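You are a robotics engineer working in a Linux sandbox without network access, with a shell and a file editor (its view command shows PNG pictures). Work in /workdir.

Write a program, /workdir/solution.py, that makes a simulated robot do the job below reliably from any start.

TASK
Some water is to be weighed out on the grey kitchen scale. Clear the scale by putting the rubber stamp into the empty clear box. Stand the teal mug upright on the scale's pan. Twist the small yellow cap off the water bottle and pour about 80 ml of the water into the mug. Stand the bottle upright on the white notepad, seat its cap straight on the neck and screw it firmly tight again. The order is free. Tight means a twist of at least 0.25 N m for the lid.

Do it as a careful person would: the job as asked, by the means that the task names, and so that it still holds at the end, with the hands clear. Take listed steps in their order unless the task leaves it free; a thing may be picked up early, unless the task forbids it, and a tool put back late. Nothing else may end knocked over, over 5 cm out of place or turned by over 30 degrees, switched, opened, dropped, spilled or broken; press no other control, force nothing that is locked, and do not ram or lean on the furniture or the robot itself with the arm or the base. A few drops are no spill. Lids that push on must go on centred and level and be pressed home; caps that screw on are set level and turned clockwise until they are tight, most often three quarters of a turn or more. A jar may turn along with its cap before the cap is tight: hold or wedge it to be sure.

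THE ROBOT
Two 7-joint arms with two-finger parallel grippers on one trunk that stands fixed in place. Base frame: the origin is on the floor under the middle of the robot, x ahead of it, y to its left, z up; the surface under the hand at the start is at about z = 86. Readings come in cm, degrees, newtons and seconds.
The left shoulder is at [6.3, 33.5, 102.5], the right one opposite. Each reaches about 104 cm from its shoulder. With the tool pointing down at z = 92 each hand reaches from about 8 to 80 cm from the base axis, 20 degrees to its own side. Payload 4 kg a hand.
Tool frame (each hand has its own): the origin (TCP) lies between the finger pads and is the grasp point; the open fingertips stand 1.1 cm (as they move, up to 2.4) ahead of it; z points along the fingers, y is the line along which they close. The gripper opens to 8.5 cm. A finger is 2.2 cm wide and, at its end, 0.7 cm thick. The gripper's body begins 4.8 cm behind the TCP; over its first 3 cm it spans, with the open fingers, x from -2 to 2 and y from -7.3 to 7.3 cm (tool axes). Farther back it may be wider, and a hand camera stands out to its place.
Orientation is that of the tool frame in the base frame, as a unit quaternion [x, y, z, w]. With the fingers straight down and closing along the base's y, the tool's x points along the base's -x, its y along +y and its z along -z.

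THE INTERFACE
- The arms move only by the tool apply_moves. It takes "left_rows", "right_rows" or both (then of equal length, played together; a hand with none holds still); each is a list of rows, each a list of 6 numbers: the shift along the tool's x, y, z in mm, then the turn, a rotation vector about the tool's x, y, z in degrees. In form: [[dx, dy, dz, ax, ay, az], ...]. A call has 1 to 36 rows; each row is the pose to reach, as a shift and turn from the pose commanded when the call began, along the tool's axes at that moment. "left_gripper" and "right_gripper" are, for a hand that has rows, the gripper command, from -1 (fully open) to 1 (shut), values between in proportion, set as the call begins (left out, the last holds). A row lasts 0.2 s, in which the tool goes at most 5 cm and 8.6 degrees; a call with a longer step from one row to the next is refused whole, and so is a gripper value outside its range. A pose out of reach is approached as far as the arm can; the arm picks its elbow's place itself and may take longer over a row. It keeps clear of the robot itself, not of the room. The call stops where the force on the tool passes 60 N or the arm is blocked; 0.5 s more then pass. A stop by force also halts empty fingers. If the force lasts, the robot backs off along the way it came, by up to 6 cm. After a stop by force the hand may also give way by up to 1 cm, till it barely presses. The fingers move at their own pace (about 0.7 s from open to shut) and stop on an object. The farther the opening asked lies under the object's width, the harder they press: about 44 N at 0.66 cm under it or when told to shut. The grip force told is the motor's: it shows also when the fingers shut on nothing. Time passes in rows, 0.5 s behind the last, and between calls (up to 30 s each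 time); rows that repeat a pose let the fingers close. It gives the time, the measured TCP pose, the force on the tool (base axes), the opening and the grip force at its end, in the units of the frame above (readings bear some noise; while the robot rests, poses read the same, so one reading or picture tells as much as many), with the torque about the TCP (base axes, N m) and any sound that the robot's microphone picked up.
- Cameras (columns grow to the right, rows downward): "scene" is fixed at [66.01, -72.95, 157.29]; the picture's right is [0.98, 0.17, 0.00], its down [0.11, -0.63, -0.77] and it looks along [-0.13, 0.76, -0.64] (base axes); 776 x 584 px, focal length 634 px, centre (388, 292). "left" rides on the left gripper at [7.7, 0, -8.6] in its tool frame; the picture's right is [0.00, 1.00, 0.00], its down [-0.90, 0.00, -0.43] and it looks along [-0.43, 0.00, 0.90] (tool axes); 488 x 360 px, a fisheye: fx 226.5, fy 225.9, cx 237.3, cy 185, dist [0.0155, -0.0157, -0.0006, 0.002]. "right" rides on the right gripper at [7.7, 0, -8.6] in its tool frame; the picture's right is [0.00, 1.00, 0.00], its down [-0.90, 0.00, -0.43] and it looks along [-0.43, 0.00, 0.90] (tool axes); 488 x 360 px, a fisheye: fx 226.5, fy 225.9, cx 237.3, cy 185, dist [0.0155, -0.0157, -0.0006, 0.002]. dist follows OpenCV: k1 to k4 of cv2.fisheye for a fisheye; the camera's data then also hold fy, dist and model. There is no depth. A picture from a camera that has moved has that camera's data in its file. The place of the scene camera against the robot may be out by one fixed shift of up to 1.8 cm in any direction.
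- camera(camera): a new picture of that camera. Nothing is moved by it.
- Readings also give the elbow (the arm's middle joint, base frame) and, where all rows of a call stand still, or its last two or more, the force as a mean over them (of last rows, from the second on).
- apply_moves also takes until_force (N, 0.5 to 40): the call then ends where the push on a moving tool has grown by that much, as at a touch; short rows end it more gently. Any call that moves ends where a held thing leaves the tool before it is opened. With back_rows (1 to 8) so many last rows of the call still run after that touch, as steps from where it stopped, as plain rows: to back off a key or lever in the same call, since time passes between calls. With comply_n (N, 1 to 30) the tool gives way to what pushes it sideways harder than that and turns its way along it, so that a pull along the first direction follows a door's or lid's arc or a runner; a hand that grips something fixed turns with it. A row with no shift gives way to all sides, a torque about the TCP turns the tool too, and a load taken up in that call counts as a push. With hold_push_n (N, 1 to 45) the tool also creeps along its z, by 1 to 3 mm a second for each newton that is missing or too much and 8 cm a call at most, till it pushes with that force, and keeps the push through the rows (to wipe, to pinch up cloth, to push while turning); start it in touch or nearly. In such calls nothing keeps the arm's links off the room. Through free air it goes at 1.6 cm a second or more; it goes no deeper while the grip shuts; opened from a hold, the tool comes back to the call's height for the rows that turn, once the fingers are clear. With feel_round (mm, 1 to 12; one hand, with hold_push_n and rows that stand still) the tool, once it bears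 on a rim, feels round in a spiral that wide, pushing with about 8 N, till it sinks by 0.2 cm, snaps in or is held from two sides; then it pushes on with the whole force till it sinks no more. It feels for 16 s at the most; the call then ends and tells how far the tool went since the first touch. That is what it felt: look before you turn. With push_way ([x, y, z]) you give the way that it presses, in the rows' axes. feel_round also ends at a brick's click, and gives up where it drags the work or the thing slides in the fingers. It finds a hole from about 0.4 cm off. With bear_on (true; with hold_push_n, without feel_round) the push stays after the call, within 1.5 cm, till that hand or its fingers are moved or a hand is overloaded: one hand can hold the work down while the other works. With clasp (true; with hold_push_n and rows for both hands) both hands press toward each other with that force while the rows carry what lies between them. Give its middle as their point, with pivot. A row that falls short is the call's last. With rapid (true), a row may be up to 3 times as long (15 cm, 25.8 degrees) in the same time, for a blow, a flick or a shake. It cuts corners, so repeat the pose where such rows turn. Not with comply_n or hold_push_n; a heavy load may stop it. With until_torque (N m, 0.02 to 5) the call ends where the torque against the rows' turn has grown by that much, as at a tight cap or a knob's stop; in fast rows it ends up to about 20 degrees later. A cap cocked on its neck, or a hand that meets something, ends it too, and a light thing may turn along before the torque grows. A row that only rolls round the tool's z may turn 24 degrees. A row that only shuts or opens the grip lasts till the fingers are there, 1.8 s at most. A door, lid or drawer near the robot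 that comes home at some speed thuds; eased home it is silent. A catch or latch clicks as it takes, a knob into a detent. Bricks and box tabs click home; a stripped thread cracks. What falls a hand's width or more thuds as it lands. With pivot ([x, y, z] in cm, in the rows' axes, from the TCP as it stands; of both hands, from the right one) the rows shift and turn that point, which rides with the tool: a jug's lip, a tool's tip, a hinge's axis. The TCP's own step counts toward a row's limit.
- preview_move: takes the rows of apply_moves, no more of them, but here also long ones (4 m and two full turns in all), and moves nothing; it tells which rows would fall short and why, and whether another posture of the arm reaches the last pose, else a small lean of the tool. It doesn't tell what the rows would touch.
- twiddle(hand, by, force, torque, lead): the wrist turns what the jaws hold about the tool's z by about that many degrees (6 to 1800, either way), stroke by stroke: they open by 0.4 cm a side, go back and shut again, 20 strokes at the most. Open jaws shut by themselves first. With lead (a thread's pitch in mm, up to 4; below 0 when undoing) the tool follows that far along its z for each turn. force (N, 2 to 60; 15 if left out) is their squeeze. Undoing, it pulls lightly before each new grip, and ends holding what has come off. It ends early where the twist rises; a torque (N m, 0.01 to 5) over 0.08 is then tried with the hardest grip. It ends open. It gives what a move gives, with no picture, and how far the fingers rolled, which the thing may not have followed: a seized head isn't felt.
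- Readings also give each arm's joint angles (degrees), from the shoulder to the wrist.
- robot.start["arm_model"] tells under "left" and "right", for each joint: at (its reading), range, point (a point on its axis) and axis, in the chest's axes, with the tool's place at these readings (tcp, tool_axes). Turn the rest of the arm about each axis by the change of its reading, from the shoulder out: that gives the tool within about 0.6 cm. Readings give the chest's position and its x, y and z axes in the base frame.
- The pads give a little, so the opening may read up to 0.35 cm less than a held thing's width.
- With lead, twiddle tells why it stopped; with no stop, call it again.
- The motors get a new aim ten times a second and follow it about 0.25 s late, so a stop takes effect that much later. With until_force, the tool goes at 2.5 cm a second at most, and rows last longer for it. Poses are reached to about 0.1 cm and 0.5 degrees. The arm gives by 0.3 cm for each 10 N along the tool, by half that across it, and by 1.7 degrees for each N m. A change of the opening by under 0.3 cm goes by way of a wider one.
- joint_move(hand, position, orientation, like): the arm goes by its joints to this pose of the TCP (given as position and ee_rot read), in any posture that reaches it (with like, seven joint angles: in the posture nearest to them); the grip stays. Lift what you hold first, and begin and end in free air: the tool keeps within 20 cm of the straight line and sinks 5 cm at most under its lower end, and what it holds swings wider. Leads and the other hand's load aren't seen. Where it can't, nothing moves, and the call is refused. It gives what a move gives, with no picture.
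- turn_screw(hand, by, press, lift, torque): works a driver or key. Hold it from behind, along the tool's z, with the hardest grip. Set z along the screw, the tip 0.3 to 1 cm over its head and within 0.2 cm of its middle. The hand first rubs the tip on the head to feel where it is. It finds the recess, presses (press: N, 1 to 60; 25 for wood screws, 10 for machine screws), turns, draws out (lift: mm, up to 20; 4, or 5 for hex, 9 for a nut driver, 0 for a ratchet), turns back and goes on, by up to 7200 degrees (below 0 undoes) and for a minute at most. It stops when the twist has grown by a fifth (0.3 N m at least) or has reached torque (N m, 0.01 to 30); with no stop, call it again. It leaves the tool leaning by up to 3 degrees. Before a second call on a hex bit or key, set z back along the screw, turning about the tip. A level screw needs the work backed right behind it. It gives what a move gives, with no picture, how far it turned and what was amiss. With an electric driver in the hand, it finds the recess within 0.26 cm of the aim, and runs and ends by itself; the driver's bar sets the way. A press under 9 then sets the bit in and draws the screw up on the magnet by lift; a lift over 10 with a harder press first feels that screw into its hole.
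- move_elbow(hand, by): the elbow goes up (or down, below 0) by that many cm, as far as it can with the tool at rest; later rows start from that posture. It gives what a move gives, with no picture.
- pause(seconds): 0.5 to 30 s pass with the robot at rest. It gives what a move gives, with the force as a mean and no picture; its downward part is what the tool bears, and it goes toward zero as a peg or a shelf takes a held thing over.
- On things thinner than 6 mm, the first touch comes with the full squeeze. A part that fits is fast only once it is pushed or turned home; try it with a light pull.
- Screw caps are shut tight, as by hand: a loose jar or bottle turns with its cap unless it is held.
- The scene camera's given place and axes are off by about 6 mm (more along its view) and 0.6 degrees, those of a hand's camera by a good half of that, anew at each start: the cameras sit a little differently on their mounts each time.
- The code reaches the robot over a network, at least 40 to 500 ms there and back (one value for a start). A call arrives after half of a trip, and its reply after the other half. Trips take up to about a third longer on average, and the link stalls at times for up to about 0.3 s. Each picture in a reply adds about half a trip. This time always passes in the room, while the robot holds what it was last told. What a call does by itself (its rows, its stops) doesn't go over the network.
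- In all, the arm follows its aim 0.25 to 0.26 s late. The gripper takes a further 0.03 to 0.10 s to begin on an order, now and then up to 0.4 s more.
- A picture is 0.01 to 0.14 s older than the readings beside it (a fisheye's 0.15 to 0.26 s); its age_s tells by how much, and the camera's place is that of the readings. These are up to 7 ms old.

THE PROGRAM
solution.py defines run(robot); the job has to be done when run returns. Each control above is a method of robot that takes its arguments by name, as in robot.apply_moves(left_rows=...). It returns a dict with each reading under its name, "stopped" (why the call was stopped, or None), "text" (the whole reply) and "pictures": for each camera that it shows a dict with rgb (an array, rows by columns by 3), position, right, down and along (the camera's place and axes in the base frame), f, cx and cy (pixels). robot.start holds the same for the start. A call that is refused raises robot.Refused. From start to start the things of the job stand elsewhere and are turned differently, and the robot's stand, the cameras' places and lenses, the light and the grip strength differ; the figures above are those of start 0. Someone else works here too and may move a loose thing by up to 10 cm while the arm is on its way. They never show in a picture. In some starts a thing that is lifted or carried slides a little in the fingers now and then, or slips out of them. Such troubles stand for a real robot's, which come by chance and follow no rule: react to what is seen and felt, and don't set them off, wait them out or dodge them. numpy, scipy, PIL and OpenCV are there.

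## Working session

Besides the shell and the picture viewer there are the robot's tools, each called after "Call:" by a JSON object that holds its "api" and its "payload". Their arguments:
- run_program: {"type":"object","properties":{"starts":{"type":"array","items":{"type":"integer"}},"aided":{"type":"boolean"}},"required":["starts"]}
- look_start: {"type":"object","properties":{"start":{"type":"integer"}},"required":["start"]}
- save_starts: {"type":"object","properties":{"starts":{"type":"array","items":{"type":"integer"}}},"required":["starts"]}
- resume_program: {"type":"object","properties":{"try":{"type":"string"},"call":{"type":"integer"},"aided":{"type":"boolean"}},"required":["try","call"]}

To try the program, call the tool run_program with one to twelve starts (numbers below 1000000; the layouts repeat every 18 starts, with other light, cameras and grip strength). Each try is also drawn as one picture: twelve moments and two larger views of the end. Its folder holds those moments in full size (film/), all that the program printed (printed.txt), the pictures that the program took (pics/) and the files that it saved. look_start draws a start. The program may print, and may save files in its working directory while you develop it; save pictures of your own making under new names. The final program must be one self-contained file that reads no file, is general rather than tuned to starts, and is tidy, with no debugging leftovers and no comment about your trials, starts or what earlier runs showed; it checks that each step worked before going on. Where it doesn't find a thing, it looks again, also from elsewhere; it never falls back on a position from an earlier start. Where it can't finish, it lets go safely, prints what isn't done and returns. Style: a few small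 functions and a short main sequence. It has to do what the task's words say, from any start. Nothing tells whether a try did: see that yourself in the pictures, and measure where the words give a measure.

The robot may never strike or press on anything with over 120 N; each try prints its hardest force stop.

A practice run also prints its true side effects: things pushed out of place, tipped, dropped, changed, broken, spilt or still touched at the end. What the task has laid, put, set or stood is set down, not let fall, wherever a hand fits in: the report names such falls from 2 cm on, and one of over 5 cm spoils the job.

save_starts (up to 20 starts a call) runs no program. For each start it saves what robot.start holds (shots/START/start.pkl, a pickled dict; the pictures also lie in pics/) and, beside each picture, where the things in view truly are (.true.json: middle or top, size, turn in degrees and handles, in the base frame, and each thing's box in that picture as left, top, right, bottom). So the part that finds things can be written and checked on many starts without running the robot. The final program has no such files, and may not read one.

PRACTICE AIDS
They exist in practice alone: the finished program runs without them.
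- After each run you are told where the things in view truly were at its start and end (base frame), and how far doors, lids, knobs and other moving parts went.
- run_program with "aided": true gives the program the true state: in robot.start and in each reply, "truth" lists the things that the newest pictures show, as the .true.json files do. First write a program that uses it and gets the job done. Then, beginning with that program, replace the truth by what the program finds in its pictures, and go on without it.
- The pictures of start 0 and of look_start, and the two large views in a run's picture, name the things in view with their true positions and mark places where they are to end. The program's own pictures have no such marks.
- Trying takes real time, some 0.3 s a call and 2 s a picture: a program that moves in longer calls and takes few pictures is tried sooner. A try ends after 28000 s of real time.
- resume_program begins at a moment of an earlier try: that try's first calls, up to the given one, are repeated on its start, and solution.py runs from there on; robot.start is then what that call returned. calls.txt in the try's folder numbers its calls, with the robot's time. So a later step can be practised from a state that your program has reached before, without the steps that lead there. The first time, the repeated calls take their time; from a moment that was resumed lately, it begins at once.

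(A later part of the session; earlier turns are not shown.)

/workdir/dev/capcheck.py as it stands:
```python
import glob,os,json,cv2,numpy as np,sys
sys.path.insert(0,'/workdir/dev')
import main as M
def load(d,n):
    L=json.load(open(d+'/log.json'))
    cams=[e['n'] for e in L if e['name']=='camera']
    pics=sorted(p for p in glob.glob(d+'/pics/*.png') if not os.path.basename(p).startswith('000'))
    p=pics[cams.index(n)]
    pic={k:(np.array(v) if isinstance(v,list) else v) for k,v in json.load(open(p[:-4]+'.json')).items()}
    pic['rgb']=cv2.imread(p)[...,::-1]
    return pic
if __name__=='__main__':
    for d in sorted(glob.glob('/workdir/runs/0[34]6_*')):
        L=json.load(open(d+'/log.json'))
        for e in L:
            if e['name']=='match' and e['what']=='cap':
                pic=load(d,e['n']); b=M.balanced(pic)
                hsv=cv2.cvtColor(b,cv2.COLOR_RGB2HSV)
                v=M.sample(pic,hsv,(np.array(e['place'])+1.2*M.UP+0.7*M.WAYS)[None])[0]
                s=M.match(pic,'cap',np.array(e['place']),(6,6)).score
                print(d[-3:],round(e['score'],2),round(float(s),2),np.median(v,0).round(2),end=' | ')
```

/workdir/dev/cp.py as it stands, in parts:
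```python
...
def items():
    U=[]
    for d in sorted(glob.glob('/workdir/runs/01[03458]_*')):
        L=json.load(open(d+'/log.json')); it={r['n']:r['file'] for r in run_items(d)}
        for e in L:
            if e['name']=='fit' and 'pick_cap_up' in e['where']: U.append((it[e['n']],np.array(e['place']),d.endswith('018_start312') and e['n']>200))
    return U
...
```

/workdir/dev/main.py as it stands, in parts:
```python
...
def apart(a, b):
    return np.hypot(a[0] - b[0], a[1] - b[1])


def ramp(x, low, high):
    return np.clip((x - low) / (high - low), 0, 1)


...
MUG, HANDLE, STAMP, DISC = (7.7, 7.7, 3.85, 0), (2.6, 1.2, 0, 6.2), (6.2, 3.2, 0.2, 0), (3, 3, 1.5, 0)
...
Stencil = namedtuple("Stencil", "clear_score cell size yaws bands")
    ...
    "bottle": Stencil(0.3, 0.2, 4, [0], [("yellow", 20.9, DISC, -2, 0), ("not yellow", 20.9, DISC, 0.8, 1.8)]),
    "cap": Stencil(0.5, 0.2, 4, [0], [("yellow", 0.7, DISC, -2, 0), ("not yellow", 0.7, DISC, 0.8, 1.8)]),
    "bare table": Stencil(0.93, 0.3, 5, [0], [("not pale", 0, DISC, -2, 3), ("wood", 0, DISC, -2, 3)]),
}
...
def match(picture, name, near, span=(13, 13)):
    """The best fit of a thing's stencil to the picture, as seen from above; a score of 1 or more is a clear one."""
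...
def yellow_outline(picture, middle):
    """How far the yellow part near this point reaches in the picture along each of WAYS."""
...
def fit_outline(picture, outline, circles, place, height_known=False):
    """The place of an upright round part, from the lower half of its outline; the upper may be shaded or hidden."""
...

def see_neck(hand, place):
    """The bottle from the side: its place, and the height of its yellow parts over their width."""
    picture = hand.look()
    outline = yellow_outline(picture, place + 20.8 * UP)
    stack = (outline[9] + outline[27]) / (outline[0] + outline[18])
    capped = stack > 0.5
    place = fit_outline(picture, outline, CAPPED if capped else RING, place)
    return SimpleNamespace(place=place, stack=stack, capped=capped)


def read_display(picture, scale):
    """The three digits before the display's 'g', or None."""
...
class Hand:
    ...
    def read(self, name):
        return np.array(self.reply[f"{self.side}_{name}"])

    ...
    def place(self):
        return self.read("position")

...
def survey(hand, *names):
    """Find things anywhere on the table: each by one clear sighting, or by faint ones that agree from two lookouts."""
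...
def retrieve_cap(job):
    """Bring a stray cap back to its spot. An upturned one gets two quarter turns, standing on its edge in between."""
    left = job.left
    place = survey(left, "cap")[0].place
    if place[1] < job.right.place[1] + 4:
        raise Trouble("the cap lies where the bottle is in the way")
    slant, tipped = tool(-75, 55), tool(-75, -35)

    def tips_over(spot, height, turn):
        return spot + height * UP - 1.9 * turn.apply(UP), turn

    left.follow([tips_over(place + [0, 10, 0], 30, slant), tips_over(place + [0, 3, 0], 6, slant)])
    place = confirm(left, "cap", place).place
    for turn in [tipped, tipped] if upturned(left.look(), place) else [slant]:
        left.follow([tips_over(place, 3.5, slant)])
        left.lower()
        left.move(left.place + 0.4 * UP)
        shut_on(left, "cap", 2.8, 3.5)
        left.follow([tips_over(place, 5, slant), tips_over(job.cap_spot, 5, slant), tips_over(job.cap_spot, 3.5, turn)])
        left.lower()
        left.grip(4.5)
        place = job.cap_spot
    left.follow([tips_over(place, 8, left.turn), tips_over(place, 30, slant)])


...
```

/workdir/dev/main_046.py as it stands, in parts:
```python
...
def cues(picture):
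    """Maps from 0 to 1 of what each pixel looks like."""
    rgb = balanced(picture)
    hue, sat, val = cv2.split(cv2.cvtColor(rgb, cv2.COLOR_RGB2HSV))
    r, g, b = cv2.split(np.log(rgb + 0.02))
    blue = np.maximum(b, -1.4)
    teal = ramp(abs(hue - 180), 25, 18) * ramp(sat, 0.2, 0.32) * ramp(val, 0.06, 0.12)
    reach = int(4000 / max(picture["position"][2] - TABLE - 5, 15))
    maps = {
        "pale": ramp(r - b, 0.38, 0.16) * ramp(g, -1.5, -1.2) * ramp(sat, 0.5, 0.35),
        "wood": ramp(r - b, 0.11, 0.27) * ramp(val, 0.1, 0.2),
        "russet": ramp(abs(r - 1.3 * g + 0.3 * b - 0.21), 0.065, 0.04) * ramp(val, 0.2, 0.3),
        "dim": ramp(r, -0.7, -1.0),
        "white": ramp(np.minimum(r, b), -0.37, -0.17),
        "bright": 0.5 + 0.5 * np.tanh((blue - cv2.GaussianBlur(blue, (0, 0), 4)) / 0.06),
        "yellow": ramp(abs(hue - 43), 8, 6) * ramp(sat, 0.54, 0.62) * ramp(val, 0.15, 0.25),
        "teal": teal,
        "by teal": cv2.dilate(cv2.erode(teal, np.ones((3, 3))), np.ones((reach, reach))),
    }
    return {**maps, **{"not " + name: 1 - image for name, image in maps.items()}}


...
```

```bash
cd /workdir && cp dev/main_046.py dev/main.py && python3 - <<'E'
p='/workdir/dev/main.py'
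s=open(p).read()
def rep(old,new):
    global s
    assert s.count(old)==1,old
    s=s.replace(old,new)
rep('''        "yellow": ramp(abs(hue - 43), 8, 6) * ramp(sat, 0.54, 0.62) * ramp(val, 0.15, 0.25),
''','''        "yellow": ramp(abs(hue - 43), 8, 6) * ramp(sat, 0.54, 0.62) * ramp(val, 0.15, 0.25),
        "yellowish": ramp(abs(hue - 58), 22, 20) * ramp(sat, 0.44, 0.52) * ramp(val, 0.15, 0.25),  # even overexposed
''')
rep('''    "cap": Stencil(0.5, 0.2, 4, [0], [("yellow", 0.7, DISC, -2, 0), ("not yellow", 0.7, DISC, 0.8, 1.8)]),
''','''    "stray cap": Stencil(0.5, 0.2, 4, [0], [("yellow", 0.7, DISC, -2, 0), ("not yellow", 0.7, DISC, 0.8, 1.8)]),
    "cap": Stencil(0.5, 0.2, 4, [0], [("yellowish", 0.7, DISC, -2, 0), ("not yellowish", 0.7, DISC, 0.8, 1.8)]),
''')
rep('''survey(left, "cap")''','''survey(left, "stray cap")''')
open(p,'w').write(s)
E
cat > dev/ycheck.py <<'E'
import sys; sys.path.insert(0,'/workdir/dev')
from capcheck import *
import main_046 as O
from multiprocessing import Pool
def one(d):
    cv2.setNumThreads(1)
    out=[]
    if not os.path.exists(d+'/log.json'): return out
    L=json.load(open(d+'/log.json'))
    cams=[e['n'] for e in L if e['name']=='camera']
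    pics=sorted(p for p in glob.glob(d+'/pics/*.png') if not os.path.basename(p).startswith('000'))[-len(cams):]
    for e in L:
        if e['name']=='match' and e['what']=='cap' and not e['where'].endswith('survey'):
            p=pics[cams.index(e['n'])]
            pic={k:(np.array(v) if isinstance(v,list) else v) for k,v in json.load(open(p[:-4]+'.json')).items()}
            rgb=cv2.imread(p)[...,::-1]
            row=[]
            for gain in 0.7,1,1.2,1.35:
                pic['rgb']=np.uint8(np.clip(rgb*float(gain),0,255))
                for m in O,M:
                    r=m.match(pic,e['what'],np.array(e['near']),(13,13))
                    row.append(float(r.score)*(1 if M.apart(r.place,e['place'])<1 else -1))
            out.append((os.path.basename(d),e['n'],e['what'],row))
    return out
R=sum(Pool(4).map(one,sorted(glob.glob('/workdir/runs/0[234]*')+glob.glob('/workdir/runs/01[458]_*'))),[])
A=np.array([r[3] for r in R if r[3][2]>0.4])
print(len(R),len(A),'min',A.min(0).round(2),'under 1',(A<1).sum(0))
print([(r[0],r[1],np.round(r[3],2).tolist()) for r in R if r[3][2]<1 or min(r[3][1::2])<1][:8])
E
python3 dev/ycheck.py; awk '{ if (length($0) > 120) print FILENAME": "FNR": "length($0) }' dev/main.py
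```

```text
72 72 min [0.46 0.89 0.46 0.9  0.17 0.84 0.13 0.79] under 1 [ 3  1  3  1  8  1 23  1]
[('026_start312', 9, [0.63, 0.89, 0.63, 0.9, 0.62, 0.84, 0.6, 0.79]), ('046_start370', 211, [0.71, 1.89, 0.72, 1.9, 0.17, 1.63, 0.13, 1.3]), ('046_start370', 217, [0.46, 2.0, 0.46, 2.0, 0.35, 1.85, 0.31, 1.68])]
```

```bash
cd /workdir && cat > dev/gcheck.py <<'E'
import sys; sys.path.insert(0,'/workdir/dev')
from capcheck import *
from multiprocessing import Pool
from types import SimpleNamespace
def one(d):
    cv2.setNumThreads(1)
    out=[]
    L=json.load(open(d+'/log.json'))
    cams=[e['n'] for e in L if e['name']=='camera']
    pics=sorted(p for p in glob.glob(d+'/pics/*.png') if not os.path.basename(p).startswith('000'))[-len(cams):]
    scale=None;last=None
    for e in L:
        if e['name'] not in('match','read','fit'): continue
        p=pics[cams.index(e['n'])]
        pic={k:(np.array(v) if isinstance(v,list) else v) for k,v in json.load(open(p[:-4]+'.json')).items()}
        rgb=cv2.imread(p)[...,::-1]
        pic['rgb']=np.uint8(np.clip(rgb*1.2,0,255))
        if e['name']=='match':
            if e['what']=='scale': scale=SimpleNamespace(place=np.array(e['place']),yaw=e['yaw'])
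            w=e['where'].split('>')[-1]
            span=(44,58) if w=='survey' else (0,0) if e['what'] in('handle','bare table') else (13,13)
            need={'survey':0.6,'confirm':0.4,'track':0.7}.get(w,0.8)
            if e['score']<need: continue
            r=M.match(pic,e['what'],np.array(e['near']),span)
            out.append((d[-3:],e['n'],e['what']+'/'+w,r.score>=need and M.apart(r.place,e['place'])<1.2,round(e['score'],2),round(float(r.score),2),round(float(M.apart(r.place,e['place'])),1)))
        elif e['name']=='read' and e['grams']!=last:
            last=e['grams']; g=M.read_display(pic,scale); out.append((d[-3:],e['n'],'display',g==e['grams'],e['grams'],g))
        elif e['name']=='fit':
            near=np.array(e['near'])
            try:
                if 'see_neck' in e['where']:
                    r=M.see_neck(SimpleNamespace(look=lambda:pic),near); pl=r.place; ds=r.stack-e['stack']
                else:
                    c=M.CAPPED if 'twist' in e['where'] else M.CAP; ds=0
                    pl=M.fit_outline(pic,M.yellow_outline(pic,near+(c[-1][1]-.7)*M.UP),c,near,True)
                out.append((d[-3:],e['n'],'outline',M.apart(pl,e['place'])<0.3 and abs(ds)<0.03,round(float(M.apart(pl,e['place'])),2),round(float(ds),3),round(e['stack'],2)))
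            except M.Trouble as t: out.append((d[-3:],e['n'],'outline',False,str(t)))
    return out
R=sum(Pool(4).map(one,sorted(glob.glob('/workdir/runs/0[34]6_*'))),[])
for k in sorted({r[2] for r in R}):
    a=[r for r in R if r[2]==k]; bad=[(r[0],r[1],*r[4:]) for r in a if not r[3]]
    print(k,len(a),len(bad),bad[:6])
E
time python3 dev/gcheck.py
```

```text
bare table/bare_spot 52 0 []
bottle/confirm 24 1 [('359', 60, 3.02, 2.21, 1.3)]
bottle/survey 50 0 []
box/survey 26 2 [('370', 3, 0.99, 0.49, 24.7), ('370', 7, 1.28, 0.55, 0.6)]
box/track 23 1 [('324', 18, 0.73, 0.33, 2.4)]
cap/confirm 1 0 []
cap/pick_cap_up 24 0 []
cap/survey 1 0 []
display 364 0 []
handle/pinch_mug 26 0 []
mug/confirm 125 0 []
mug/mug_onto_scale 24 0 []
mug/survey 29 0 []
notepad/survey 49 1 [('333', 232, 1.36, 0.52, 0.0)]
notepad/track 19 3 [('334', 236, 0.72, 0.64, 0.0), ('361', 241, 1.08, 0.69, 0.4), ('367', 238, 0.95, 0.67, 0.0)]
outline 337 2 [('334', 61, 0.38, 0.0, 0.63), ('359', 64, 0.37, 0.0, 0.72)]
scale/confirm 48 0 []
scale/survey 75 0 []
scale/track 24 0 []
stamp/confirm 96 0 []
stamp/survey 24 0 []
real	1m16.857s
user	2m21.066s
sys	0m6.626s
```

```bash
cd /workdir && cp dev/main.py solution.py && cp dev/main.py dev/main_047.py && python3 -c "import ast;ast.parse(open('solution.py').read())" && grep -n -E "open\(|truth|_LOG|json|pickle" solution.py; wc -l solution.py
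```

```text
900 solution.py
```

Call:
{"api": "run_program", "payload": {"starts": [371,372,373,374,375,376,377,378,379,380,381,382]}}

```text
start 371: the program ran to its end; ended at 380 s after 259 calls; force stops 0; side effects: none; picture: runs/047_start371/film.png
truly, at the start (base frame, cm): rubber stamp middle [61.9, 4.9, 91.7], turned 96.0 degrees; plastic box middle [80.4, -13.9, 89.3], turned -34.0 degrees; mug middle [30.3, 30.2, 90.7], turned -147.0 degrees; kitchen scale pan top [55.8, 6.0, 87.8], turned -90.0 degrees; water bottle middle [39.9, -34.3, 96.6], turned 9.0 degrees; notepad middle [37.4, -17.2, 86.4], turned 74.0 degrees; lid middle [39.9, -34.3, 107.0], turned 9.0 degrees; kitchen scale tare button middle [45.4, 0.5, 87.9], slid to -0.0 (shut 0.0, open 0.2); kitchen scale middle [54.0, 6.0, 86.9], turned -90.0 degrees
truly, at the end (base frame, cm): rubber stamp middle [81.0, -14.5, 90.3], turned 91.0 degrees; plastic box middle [80.4, -13.9, 89.3], turned -34.0 degrees; mug middle [55.7, 7.5, 92.5], turned 124.0 degrees; kitchen scale pan top [55.8, 6.0, 87.8], turned -90.0 degrees; water bottle middle [38.0, -17.3, 97.4], turned 12.0 degrees; notepad middle [37.4, -17.2, 86.4], turned 74.0 degrees; lid middle [38.0, -17.3, 107.8], turned -169.0 degrees
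truly, parts that move: kitchen scale tare button slides from 0 (shut) to 2 (open) mm: -0 at the start, -0 to -0 on the way, -0 at the end; print key slides from 0 (shut) to 2 (open) mm: -0 at the start, -0 to -0 on the way, -0 at the end; spray trigger turns from 0 (shut) to 17 (open) degrees: -0 at the start, -0 to -0 on the way, -0 at the end; top drawer cabinet drawer slides from 0 (shut) to 395 (open) mm: 0 at the start, 0 to 0 on the way, 0 at the end
stand the mug on the scale: the mug is not where it should be
poured 77 g into the mug of 300 g
cap turned by 274 degrees: the twist at the wrist rose to the torque asked for
Done.

start 372: the program ran to its end; ended at 384 s after 266 calls; force stops 0; side effects: none; picture: runs/047_start372/film.png
truly, at the start (base frame, cm): rubber stamp middle [65.4, 17.1, 91.7], turned 42.0 degrees; plastic box middle [88.7, -1.8, 89.3], turned -82.0 degrees; mug middle [56.1, 36.4, 90.7], turned 160.0 degrees; kitchen scale pan top [60.8, 11.0, 87.8], turned -90.0 degrees; water bottle middle [54.8, -28.3, 96.6], turned -52.0 degrees; notepad middle [61.2, -8.8, 86.4], turned 104.0 degrees; lid middle [54.8, -28.3, 107.0], turned -52.0 degrees; kitchen scale tare button middle [50.4, 5.5, 87.9], slid to -0.0 (shut 0.0, open 0.2)
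truly, at the end (base frame, cm): rubber stamp middle [89.4, -2.2, 90.3], turned 35.0 degrees; plastic box middle [88.7, -1.8, 89.3], turned -82.0 degrees; mug middle [59.3, 11.5, 92.5], turned 147.0 degrees; kitchen scale pan top [60.8, 11.0, 87.8], turned -90.0 degrees; water bottle middle [61.6, -7.7, 97.4], turned -49.0 degrees; notepad middle [61.2, -8.8, 86.4], turned 104.0 degrees; lid middle [61.6, -7.7, 107.8], turned 129.0 degrees
truly, parts that move: kitchen scale tare button slides from 0 (shut) to 2 (open) mm: -0 at the start, -0 to -0 on the way, -0 at the end; print key slides from 0 (shut) to 2 (open) mm: -0 at the start, -0 to -0 on the way, -0 at the end; label printer switch turns from -10 (shut) to 10 (open) degrees: -10 at the start, -10 to -10 on the way, -10 at the end; spray trigger turns from 0 (shut) to 17 (open) degrees: -0 at the start, -0 to -0 on the way, -0 at the end
stand the mug on the scale: the mug is not where it should be
poured 83 g into the mug of 300 g
cap turned by 273 degrees: the twist at the wrist rose to the torque asked for
Done.

start 373: the program ran to its end; ended at 398 s after 250 calls; force stops 0; side effects: none; picture: runs/047_start373/film.png
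truly, at the start (base frame, cm): rubber stamp middle [61.9, -1.2, 91.7], turned -105.0 degrees; plastic box middle [73.6, -26.6, 89.3], turned -59.0 degrees; mug middle [43.1, 40.5, 90.7], turned -127.0 degrees; kitchen scale pan top [55.8, 1.0, 87.8], turned -90.0 degrees; water bottle middle [44.7, -34.5, 96.6], turned -153.0 degrees; notepad middle [46.9, -18.8, 86.4], turned 105.0 degrees; lid middle [44.7, -34.5, 107.0], turned -154.0 degrees; kitchen scale tare button middle [45.4, -4.5, 87.9], slid to -0.0 (shut 0.0, open 0.2); kitchen scale middle [54.0, 1.0, 86.9], turned -90.0 degrees
truly, at the end (base frame, cm): rubber stamp middle [73.1, -26.7, 90.3], turned -117.0 degrees; plastic box middle [73.6, -26.6, 89.3], turned -59.0 degrees; mug middle [55.1, 2.2, 92.5], turned 129.0 degrees; kitchen scale pan top [55.8, 1.0, 87.8], turned -90.0 degrees; water bottle middle [47.3, -18.7, 97.4], turned -166.0 degrees; notepad middle [46.9, -18.8, 86.4], turned 105.0 degrees; lid middle [47.3, -18.7, 107.8], turned 23.0 degrees; kitchen scale tare button middle [45.4, -4.5, 87.9], slid to -0.0 (shut 0.0, open 0.2)
truly, parts that move: kitchen scale tare button slides from 0 (shut) to 2 (open) mm: -0 at the start, -0 to -0 on the way, -0 at the end; print key slides from 0 (shut) to 2 (open) mm: -0 at the start, -0 to -0 on the way, -0 at the end; spray trigger turns from 0 (shut) to 17 (open) degrees: -0 at the start, -0 to -0 on the way, -0 at the end; stapler arm turns from 0 (shut) to 9 (open) degrees: -0 at the start, -0 to -0 on the way, -0 at the end; label printer switch turns from -10 (shut) to 10 (open) degrees: -10 at the start, -10 to -10 on the way, -10 at the end
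poured 81 g into the mug of 300 g
cap turned by 274 degrees: the twist at the wrist rose to the torque asked for
Done.

start 374: the program ran to its end; ended at 369 s after 248 calls; force stops 0; side effects: none; picture: runs/047_start374/film.png
truly, at the start (base frame, cm): rubber stamp middle [49.2, -1.6, 91.7], turned -60.0 degrees; plastic box middle [71.3, -21.6, 89.3], turned 18.0 degrees; mug middle [71.7, 33.6, 90.7], turned -35.0 degrees; kitchen scale pan top [55.8, 1.0, 87.8], turned -90.0 degrees; water bottle middle [44.6, -37.3, 96.6], turned 178.0 degrees; notepad middle [38.5, -20.8, 86.4], turned -74.0 degrees; lid middle [44.6, -37.3, 107.0], turned 178.0 degrees; kitchen scale tare button middle [45.4, -4.5, 87.9], slid to -0.0 (shut 0.0, open 0.2); kitchen scale middle [54.0, 1.0, 86.9], turned -90.0 degrees
truly, at the end (base frame, cm): rubber stamp middle [71.5, -22.2, 90.3], turned -61.0 degrees; plastic box middle [71.3, -21.6, 89.3], turned 18.0 degrees; mug middle [56.6, -0.8, 92.5], turned -70.0 degrees; kitchen scale pan top [55.8, 1.0, 87.8], turned -90.0 degrees; water bottle middle [38.3, -20.7, 97.4], turned 164.0 degrees; notepad middle [38.5, -20.8, 86.4], turned -74.0 degrees; lid middle [38.3, -20.7, 107.8], turned -14.0 degrees; kitchen scale tare button middle [45.4, -4.5, 87.9], slid to -0.0 (shut 0.0, open 0.2)
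truly, parts that move: kitchen scale tare button slides from 0 (shut) to 2 (open) mm: -0 at the start, -0 to -0 on the way, -0 at the end; spray trigger turns from 0 (shut) to 17 (open) degrees: -0 at the start, -0 to -0 on the way, -0 at the end; label printer switch turns from -10 (shut) to 10 (open) degrees: -10 at the start, -10 to -10 on the way, -10 at the end; print key slides from 0 (shut) to 2 (open) mm: -0 at the start, -0 to -0 on the way, -0 at the end; label printer lid turns from 0 (shut) to 105 (open) degrees: -0 at the start, -0 to -0 on the way, -0 at the end
poured 79 g into the mug of 300 g
cap turned by 273 degrees: the twist at the wrist rose to the torque asked for
Done.

start 375: the program ran to its end; ended at 459 s after 251 calls; force stops 0; side effects: none; picture: runs/047_start375/film.png
truly, at the start (base frame, cm): rubber stamp middle [58.1, -0.1, 91.7], turned 149.0 degrees; plastic box middle [89.3, -6.7, 89.3], turned 156.0 degrees; mug middle [73.1, 21.8, 90.7], turned 85.0 degrees; kitchen scale pan top [60.8, 1.0, 87.8], turned -90.0 degrees; water bottle middle [76.0, -34.7, 96.6], turned 176.0 degrees; notepad middle [59.2, -27.8, 86.4], turned -176.0 degrees; kitchen scale tare button middle [50.4, -4.5, 87.9], slid to -0.0 (shut 0.0, open 0.2); kitchen scale middle [59.0, 1.0, 86.9], turned -90.0 degrees; lid middle [76.0, -34.7, 107.0], turned 176.0 degrees
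truly, at the end (base frame, cm): rubber stamp middle [88.9, -6.5, 90.3], turned 156.0 degrees; plastic box middle [89.3, -6.7, 89.3], turned 156.0 degrees; mug middle [62.1, 1.9, 92.5], turned 58.0 degrees; kitchen scale pan top [60.8, 1.0, 87.8], turned -90.0 degrees; water bottle middle [59.0, -26.9, 97.4], turned -146.0 degrees; notepad middle [59.2, -27.8, 86.4], turned -176.0 degrees; lid middle [59.0, -26.9, 107.8], turned 31.0 degrees; kitchen scale tare button middle [50.4, -4.5, 87.9], slid to -0.0 (shut 0.0, open 0.2)
truly, parts that move: kitchen scale tare button slides from 0 (shut) to 2 (open) mm: -0 at the start, -0 to -0 on the way, -0 at the end; spray trigger turns from 0 (shut) to 17 (open) degrees: -0 at the start, -0 to -0 on the way, -0 at the end; label printer lid turns from 0 (shut) to 105 (open) degrees: -0 at the start, -0 to -0 on the way, -0 at the end; print key slides from 0 (shut) to 2 (open) mm: -0 at the start, -0 to -0 on the way, -0 at the end; label printer switch turns from -10 (shut) to 10 (open) degrees: -10 at the start, -10 to -10 on the way, -10 at the end; top drawer cabinet drawer slides from 0 (shut) to 395 (open) mm: 0 at the start, 0 to 0 on the way, 0 at the end
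poured 82 g into the mug of 300 g
cap turned by 264 degrees: the twist at the wrist rose to the torque asked for
Done.

start 376: the program ran to its end; ended at 420 s after 254 calls; force stops 0; side effects: none; picture: runs/047_start376/film.png
truly, at the start (base frame, cm): rubber stamp middle [59.6, 6.7, 91.7], turned 62.0 degrees; plastic box middle [88.5, -5.3, 89.3], turned -138.0 degrees; mug middle [38.4, 45.4, 90.7], turned -3.0 degrees; kitchen scale pan top [55.8, 6.0, 87.8], turned -90.0 degrees; water bottle middle [72.0, -18.3, 96.6], turned 77.0 degrees; notepad middle [47.3, -19.8, 86.4], turned 44.0 degrees; kitchen scale tare button middle [45.4, 0.5, 87.9], slid to -0.0 (shut 0.0, open 0.2); lid middle [72.0, -18.3, 107.0], turned 77.0 degrees; kitchen scale middle [54.0, 6.0, 86.9], turned -90.0 degrees
truly, at the end (base frame, cm): rubber stamp middle [88.4, -5.5, 90.3], turned 63.0 degrees; plastic box middle [88.5, -5.3, 89.3], turned -138.0 degrees; mug middle [56.9, 4.5, 92.5], turned -54.0 degrees; kitchen scale pan top [55.8, 6.0, 87.8], turned -90.0 degrees; water bottle middle [48.1, -19.7, 97.4], turned 104.0 degrees; notepad middle [47.3, -19.8, 86.4], turned 44.0 degrees; lid middle [48.1, -19.7, 107.8], turned -78.0 degrees
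truly, parts that move: kitchen scale tare button slides from 0 (shut) to 2 (open) mm: -0 at the start, -0 to -0 on the way, -0 at the end; print key slides from 0 (shut) to 2 (open) mm: -0 at the start, -0 to -0 on the way, -0 at the end; spray trigger turns from 0 (shut) to 17 (open) degrees: -0 at the start, -0 to -0 on the way, -0 at the end; stapler arm turns from 0 (shut) to 9 (open) degrees: -0 at the start, -0 to -0 on the way, -0 at the end; top drawer cabinet drawer slides from 0 (shut) to 395 (open) mm: 0 at the start, 0 to 0 on the way, 0 at the end; label printer switch turns from -10 (shut) to 10 (open) degrees: -10 at the start, -10 to -10 on the way, -10 at the end
poured 83 g into the mug of 300 g
cap turned by 274 degrees: the twist at the wrist rose to the torque asked for
Done.

start 377: the program ran to its end; ended at 444 s after 258 calls; force stops 0; side effects: none; picture: runs/047_start377/film.png
truly, at the start (base frame, cm): rubber stamp middle [63.4, 10.4, 91.7], turned 147.0 degrees; plastic box middle [90.2, -2.2, 89.3], turned -58.0 degrees; mug middle [52.9, 47.4, 90.7], turned -41.0 degrees; kitchen scale pan top [60.8, 6.0, 87.8], turned -90.0 degrees; water bottle middle [73.6, -12.7, 96.6], turned -100.0 degrees; notepad middle [51.3, -29.4, 86.4], turned 1.0 degrees; kitchen scale tare button middle [50.4, 0.5, 87.9], slid to -0.0 (shut 0.0, open 0.2); kitchen scale middle [59.0, 6.0, 86.9], turned -90.0 degrees; lid middle [73.6, -12.7, 107.0], turned -100.0 degrees
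truly, at the end (base frame, cm): rubber stamp middle [90.2, -1.7, 90.3], turned 147.0 degrees; plastic box middle [90.2, -2.2, 89.3], turned -58.0 degrees; mug middle [61.1, 5.2, 92.5], turned -83.0 degrees; kitchen scale pan top [60.8, 6.0, 87.8], turned -90.0 degrees; water bottle middle [51.5, -30.6, 97.4], turned -75.0 degrees; notepad middle [51.3, -29.4, 86.4], turned 1.0 degrees; lid middle [51.5, -30.6, 107.8], turned 104.0 degrees
truly, parts that move: kitchen scale tare button slides from 0 (shut) to 2 (open) mm: -0 at the start, -0 to -0 on the way, -0 at the end; print key slides from 0 (shut) to 2 (open) mm: -0 at the start, -0 to -0 on the way, -0 at the end; label printer switch turns from -10 (shut) to 10 (open) degrees: -10 at the start, -10 to -10 on the way, -10 at the end; spray trigger turns from 0 (shut) to 17 (open) degrees: -0 at the start, -0 to -0 on the way, -0 at the end; label printer lid turns from 0 (shut) to 105 (open) degrees: -0 at the start, -0 to -0 on the way, -0 at the end; stapler arm turns from 0 (shut) to 9 (open) degrees: -0 at the start, -0 to -0 on the way, -0 at the end
poured 81 g into the mug of 300 g
cap turned by 264 degrees: the twist at the wrist rose to the torque asked for
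Done.

start 378: the program ran to its end; ended at 412 s after 282 calls; force stops 0; side effects: none; picture: runs/047_start378/film.png
truly, at the start (base frame, cm): rubber stamp middle [65.9, 12.1, 91.7], turned -2.0 degrees; plastic box middle [88.3, -7.0, 89.3], turned -8.0 degrees; mug middle [62.3, 42.5, 90.7], turned 31.0 degrees; kitchen scale pan top [60.8, 11.0, 87.8], turned -90.0 degrees; water bottle middle [80.9, -31.7, 96.6], turned -53.0 degrees; notepad middle [46.2, -20.8, 86.4], turned -42.0 degrees; kitchen scale tare button middle [50.4, 5.5, 87.9], slid to -0.0 (shut 0.0, open 0.2); kitchen scale middle [59.0, 11.0, 86.9], turned -90.0 degrees
truly, at the end (base frame, cm): rubber stamp middle [88.0, -6.8, 90.3], turned -8.0 degrees; plastic box middle [88.3, -7.0, 89.3], turned -8.0 degrees; mug middle [62.1, 11.3, 92.5], turned 7.0 degrees; kitchen scale pan top [60.8, 11.0, 87.8], turned -90.0 degrees; water bottle middle [46.0, -21.1, 97.4], turned -15.0 degrees; notepad middle [46.2, -20.8, 86.4], turned -42.0 degrees; lid middle [46.0, -21.1, 107.8], turned 164.0 degrees
truly, parts that move: kitchen scale tare button slides from 0 (shut) to 2 (open) mm: -0 at the start, -0 to -0 on the way, -0 at the end; print key slides from 0 (shut) to 2 (open) mm: -0 at the start, -0 to -0 on the way, -0 at the end; label printer switch turns from -10 (shut) to 10 (open) degrees: -10 at the start, -10 to -10 on the way, -10 at the end; spray trigger turns from 0 (shut) to 17 (open) degrees: -0 at the start, -0 to -0 on the way, -0 at the end; label printer lid turns from 0 (shut) to 105 (open) degrees: -0 at the start, -0 to -0 on the way, -0 at the end
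fetch the bottle: the load slipped in the right hand
pour the water: the load slipped in the right hand
poured 83 g into the mug of 300 g
cap turned by 273 degrees: the twist at the wrist rose to the torque asked for
Done.

start 379: the program ran to its end; ended at 366 s after 250 calls; force stops 0; side effects: none; picture: runs/047_start379/film.png
truly, at the start (base frame, cm): rubber stamp middle [62.3, 2.9, 91.7], turned -13.0 degrees; plastic box middle [75.1, -14.7, 89.3], turned -101.0 degrees; mug middle [50.0, 22.9, 90.7], turned 63.0 degrees; kitchen scale pan top [60.8, 6.0, 87.8], turned -90.0 degrees; water bottle middle [39.6, -34.1, 96.6], turned 167.0 degrees; notepad middle [50.1, -15.9, 86.4], turned 170.0 degrees; lid middle [39.6, -34.1, 107.0], turned 167.0 degrees; kitchen scale tare button middle [50.4, 0.5, 87.9], slid to -0.0 (shut 0.0, open 0.2); kitchen scale middle [59.0, 6.0, 86.9], turned -90.0 degrees
truly, at the end (base frame, cm): rubber stamp middle [74.9, -15.6, 90.3], turned -21.0 degrees; plastic box middle [75.1, -14.7, 89.3], turned -101.0 degrees; mug middle [61.3, 6.9, 92.5], turned 55.0 degrees; kitchen scale pan top [60.8, 6.0, 87.8], turned -90.0 degrees; water bottle middle [50.4, -15.4, 97.4], turned 165.0 degrees; notepad middle [50.1, -15.9, 86.4], turned 170.0 degrees; lid middle [50.4, -15.4, 107.8], turned -15.0 degrees
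truly, parts that move: kitchen scale tare button slides from 0 (shut) to 2 (open) mm: -0 at the start, -0 to -0 on the way, -0 at the end; spray trigger turns from 0 (shut) to 17 (open) degrees: -0 at the start, -0 to -0 on the way, -0 at the end
poured 79 g into the mug of 300 g
cap turned by 274 degrees: the twist at the wrist rose to the torque asked for
Done.

start 380: the program ran to its end; ended at 393 s after 252 calls; force stops 0; side effects: none; picture: runs/047_start380/film.png
truly, at the start (base frame, cm): rubber stamp middle [64.9, 1.3, 91.7], turned -158.0 degrees; plastic box middle [93.5, -2.7, 89.3], turned -128.0 degrees; mug middle [44.5, 42.7, 90.7], turned 83.0 degrees; kitchen scale pan top [60.8, 6.0, 87.8], turned -90.0 degrees; water bottle middle [48.6, -34.1, 96.6], turned 157.0 degrees; notepad middle [68.2, -19.5, 86.4], turned -138.0 degrees; lid middle [48.6, -34.1, 107.0], turned 157.0 degrees; kitchen scale tare button middle [50.4, 0.5, 87.9], slid to -0.0 (shut 0.0, open 0.2); kitchen scale middle [59.0, 6.0, 86.9], turned -90.0 degrees
truly, at the end (base frame, cm): rubber stamp middle [94.0, -2.3, 90.3], turned -152.0 degrees; plastic box middle [93.5, -2.7, 89.3], turned -128.0 degrees; mug middle [62.3, 7.6, 92.5], turned 43.0 degrees; kitchen scale pan top [60.8, 6.0, 87.8], turned -90.0 degrees; water bottle middle [68.2, -18.5, 97.4], turned 143.0 degrees; notepad middle [68.2, -19.5, 86.4], turned -138.0 degrees; lid middle [68.2, -18.5, 107.8], turned -38.0 degrees
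truly, parts that move: kitchen scale tare button slides from 0 (shut) to 2 (open) mm: -0 at the start, -0 to -0 on the way, -0 at the end; print key slides from 0 (shut) to 2 (open) mm: -0 at the start, -0 to -0 on the way, -0 at the end; spray trigger turns from 0 (shut) to 17 (open) degrees: -0 at the start, -0 to -0 on the way, -0 at the end; label printer switch turns from -10 (shut) to 10 (open) degrees: -10 at the start, -10 to -10 on the way, -10 at the end; label printer lid turns from 0 (shut) to 105 (open) degrees: -0 at the start, -0 to -0 on the way, -0 at the end; top drawer cabinet drawer slides from 0 (shut) to 395 (open) mm: 0 at the start, 0 to 0 on the way, 0 at the end
poured 76 g into the mug of 300 g
cap turned by 274 degrees: the twist at the wrist rose to the torque asked for
Done.

start 381: the program ran to its end; ended at 393 s after 256 calls; force stops 0; side effects: none; picture: runs/047_start381/film.png
truly, at the start (base frame, cm): rubber stamp middle [67.8, 3.4, 91.7], turned 122.0 degrees; plastic box middle [94.4, 0.9, 89.3], turned -70.0 degrees; mug middle [48.7, 45.4, 90.7], turned -116.0 degrees; kitchen scale pan top [60.8, 6.0, 87.8], turned -90.0 degrees; water bottle middle [54.5, -38.8, 96.6], turned -128.0 degrees; notepad middle [67.8, -17.6, 86.4], turned 85.0 degrees; lid middle [54.5, -38.8, 107.0], turned -128.0 degrees; kitchen scale tare button middle [50.4, 0.5, 87.9], slid to -0.0 (shut 0.0, open 0.2); kitchen scale middle [59.0, 6.0, 86.9], turned -90.0 degrees
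truly, at the end (base frame, cm): rubber stamp middle [93.5, 1.4, 90.3], turned 127.0 degrees; plastic box middle [94.4, 0.9, 89.3], turned -70.0 degrees; mug middle [59.7, 8.2, 92.5], turned 133.0 degrees; kitchen scale pan top [60.8, 6.0, 87.8], turned -90.0 degrees; water bottle middle [68.3, -17.8, 97.4], turned -136.0 degrees; notepad middle [67.8, -17.6, 86.4], turned 85.0 degrees; lid middle [68.3, -17.8, 107.8], turned 48.0 degrees
truly, parts that move: kitchen scale tare button slides from 0 (shut) to 2 (open) mm: -0 at the start, -0 to -0 on the way, -0 at the end; print key slides from 0 (shut) to 2 (open) mm: -0 at the start, -0 to -0 on the way, -0 at the end; spray trigger turns from 0 (shut) to 17 (open) degrees: -0 at the start, -0 to -0 on the way, -0 at the end; label printer switch turns from -10 (shut) to 10 (open) degrees: -10 at the start, -10 to -10 on the way, -10 at the end; label printer lid turns from 0 (shut) to 105 (open) degrees: -0 at the start, -0 to -0 on the way, -0 at the end; stapler arm turns from 0 (shut) to 9 (open) degrees: -0 at the start, -0 to -0 on the way, -0 at the end; top drawer cabinet drawer slides from 0 (shut) to 395 (open) mm: 0 at the start, 0 to 0 on the way, 0 at the end
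poured 83 g into the mug of 300 g
cap turned by 273 degrees: the twist at the wrist rose to the torque asked for
Done.

start 382: the program ran to its end; ended at 409 s after 255 calls; force stops 0; side effects: none; picture: runs/047_start382/film.png
truly, at the start (base frame, cm): rubber stamp middle [54.5, 3.7, 91.7], turned 135.0 degrees; plastic box middle [86.7, -6.5, 89.3], turned -137.0 degrees; mug middle [54.9, 16.4, 90.7], turned -161.0 degrees; kitchen scale pan top [60.8, 1.0, 87.8], turned -90.0 degrees; water bottle middle [77.1, -32.4, 96.6], turned -175.0 degrees; notepad middle [45.3, -36.6, 86.4], turned 144.0 degrees; kitchen scale tare button middle [50.4, -4.5, 87.9], slid to -0.0 (shut 0.0, open 0.2); kitchen scale middle [59.0, 1.0, 86.9], turned -90.0 degrees
truly, at the end (base frame, cm): rubber stamp middle [86.9, -6.2, 90.3], turned 141.0 degrees; plastic box middle [86.7, -6.5, 89.3], turned -137.0 degrees; mug middle [60.3, 2.0, 92.5], turned 135.0 degrees; kitchen scale pan top [60.8, 1.0, 87.8], turned -90.0 degrees; water bottle middle [45.9, -35.2, 97.4], turned -135.0 degrees; notepad middle [45.3, -36.6, 86.4], turned 144.0 degrees; lid middle [45.9, -35.2, 107.8], turned 41.0 degrees
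truly, parts that move: kitchen scale tare button slides from 0 (shut) to 2 (open) mm: -0 at the start, -0 to -0 on the way, -0 at the end; print key slides from 0 (shut) to 2 (open) mm: -0 at the start, -0 to -0 on the way, -0 at the end; spray trigger turns from 0 (shut) to 17 (open) degrees: -0 at the start, -0 to -0 on the way, -0 at the end; label printer switch turns from -10 (shut) to 10 (open) degrees: -10 at the start, -10 to -10 on the way, -10 at the end; label printer lid turns from 0 (shut) to 105 (open) degrees: -0 at the start, -0 to -0 on the way, -0 at the end; top drawer cabinet drawer slides from 0 (shut) to 395 (open) mm: 0 at the start, 0 to 0 on the way, 0 at the end
poured 80 g into the mug of 300 g
cap turned by 264 degrees: the twist at the wrist rose to the torque asked for
Done.
```

```bash
cd /workdir && cmp solution.py runs/047_start371/solution.py && python3 dev/seq.py 047; python3 - <<'E'
import glob,os,json,cv2,numpy as np,sys
sys.path.insert(0,'dev')
import main as M
for s,near in (371,(31.9,31.2)),(372,(57.9,35.7)):
    print(s,end=': ')
    for p in sorted(glob.glob(f'runs/047_start{s}/pics/0[0-6]*left.png')):
        pic={k:(np.array(v) if isinstance(v,list) else v) for k,v in json.load(open(p[:-4]+'.json')).items()}
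        pic['rgb']=cv2.imread(p)[...,::-1]
        m=M.match(pic,'mug',np.array([*near,86.]))
        if m.score>0.6: print(os.path.basename(p)[:3],np.round(m.place[:2],1),end=' ')
    print()
tiles=[]
for s in range(371,383):
    d=f'runs/047_start{s}'
    pics=sorted(p for p in glob.glob(d+'/pics/*.png') if not os.path.basename(p).startswith('000'))
    pos=lambda p: np.array(json.load(open(p[:-4]+'.json'))['position'])
    rs=[p for p in pics if 'right' in p]; ls=[p for p in pics if 'left' in p]
    P=np.array([pos(p) for p in ls]); k=int(np.argmax([(np.linalg.norm(P-p,axis=1)<0.3).sum() for p in P])); i=np.where(np.linalg.norm(P-P[k],axis=1)<0.3)[0][-1]
    end=cv2.resize(cv2.imread(rs[-1])[:,40:400],(240,240),interpolation=cv2.INTER_AREA)
    neck=cv2.resize(cv2.imread([p for p in rs if pos(p)[2]<112][-1])[30:180,145:333],(150,120),interpolation=cv2.INTER_AREA)
    t=np.hstack([end,np.vstack([neck,cv2.imread(ls[i])[0:120,135:285]])]); cv2.putText(t,str(s),(4,18),0,0.6,(0,255,255),2); tiles.append(t)
cv2.imwrite('pics/ends047.png',np.vstack([np.hstack(tiles[i:i+4]) for i in range(0,12,4)]))
E
```

```text
047_start371: 300x20 305 313 325 336 347 356 364 368 373 376 377 378 380 377
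047_start372: 300x19 301 306 319 330 341 351 357 364 371 375 376 377 378 375 375 380 383
047_start373: 300x20 301 307 319 331 341 353 362 363 366 371 373 374 377 377 378 381 381
047_start374: 300x20 301 308 322 333 343 352 361 366 367 367 371 376 377 379 379
047_start375: 300x20 301 305 322 336 345 354 362 361 364 372 376 376 377 379 382
047_start376: 300x20 302 310 321 336 346 353 360 367 374 373 373 374 375 376 379 383
047_start377: 300x21 302 313 324 334 343 353 362 365 367 371 374 373 375 376 377 380 381
047_start378: 300x21 301 308 318 331 342 353 359 365 372 377 377 374 375 377 378 380 383
047_start379: 300x23 305 316 326 338 349 357 363 368 372 374 375 376 377 380 379
047_start380: 300x19 301 302 315 326 339 350 359 365 366 368 373 378 379 376
047_start381: 300x20 301 313 320 331 345 353 358 365 371 373 371 373 374 375 377 380 383
047_start382: 300x19 301 307 317 328 341 350 360 366 369 370 372 373 372 376 380 380
371: 000 [30.8 31.4] 005 [32.  31.2] 032 [32.  31.2] 033 [32.  31.2] 035 [32.  31.4] 039 [32.2 31.2] 040 [32.2 31. ] 042 [31.9 30.6] 051 [32.  31.2] 052 [32.  31.2] 054 [32.  31.4] 058 [32.2 31.2] 059 [32.2 31. ] 061 [32.  30.8] 
372: 005 [57.6 36.3] 011 [57.4 36.9] 033 [57.6 36.3] 034 [57.8 36.2] 036 [57.8 36.2] 040 [57.6 35.8] 041 [57.6 35.8] 043 [57.4 36.3] 045 [61.2 31.1] 051 [60.9 31.4] 052 [60.9 31.4] 055 [60.9 31.4] 057 [61.2 31.2] 061 [60.8 31.1] 062 [60.8 31.2] 064 [60.6 31.8] 
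```

View /workdir/pics/ends047.png

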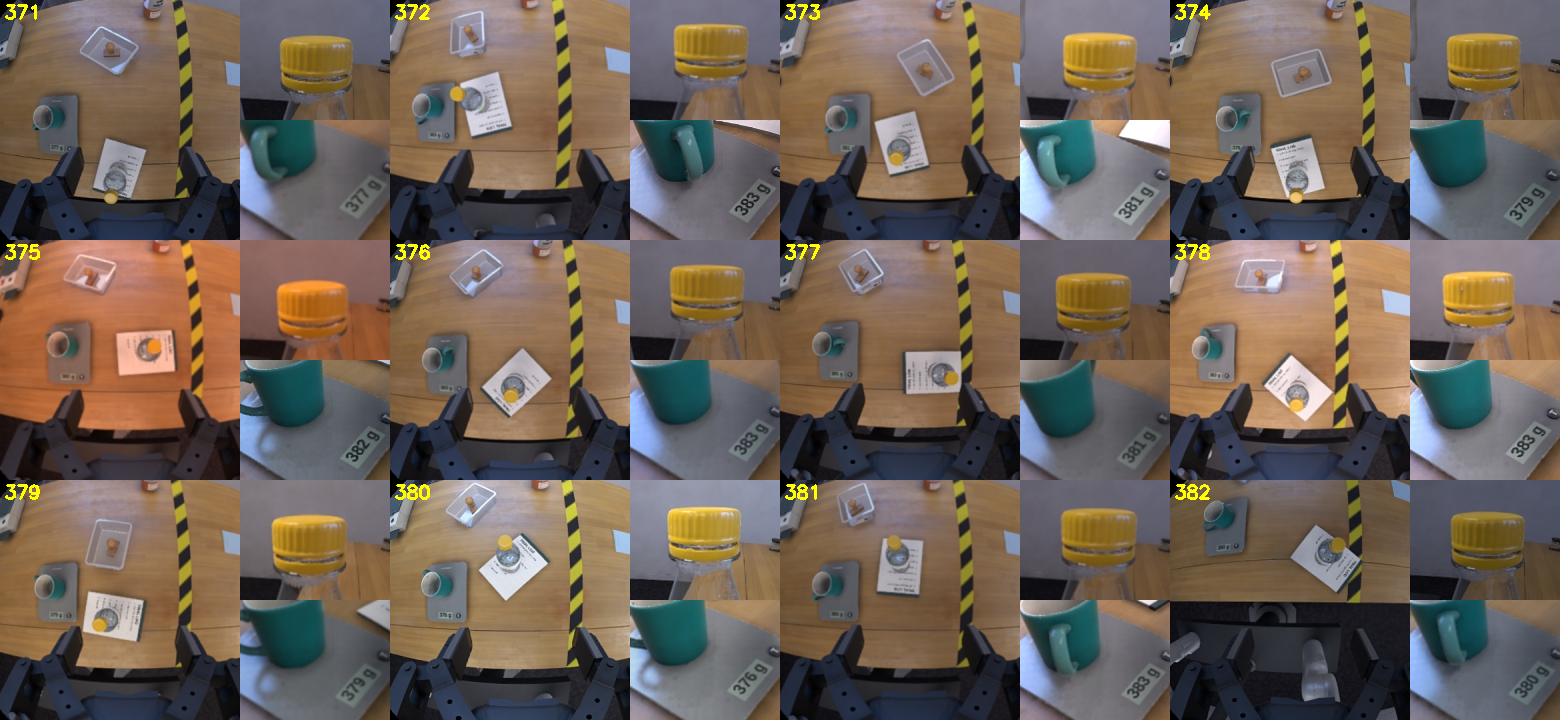

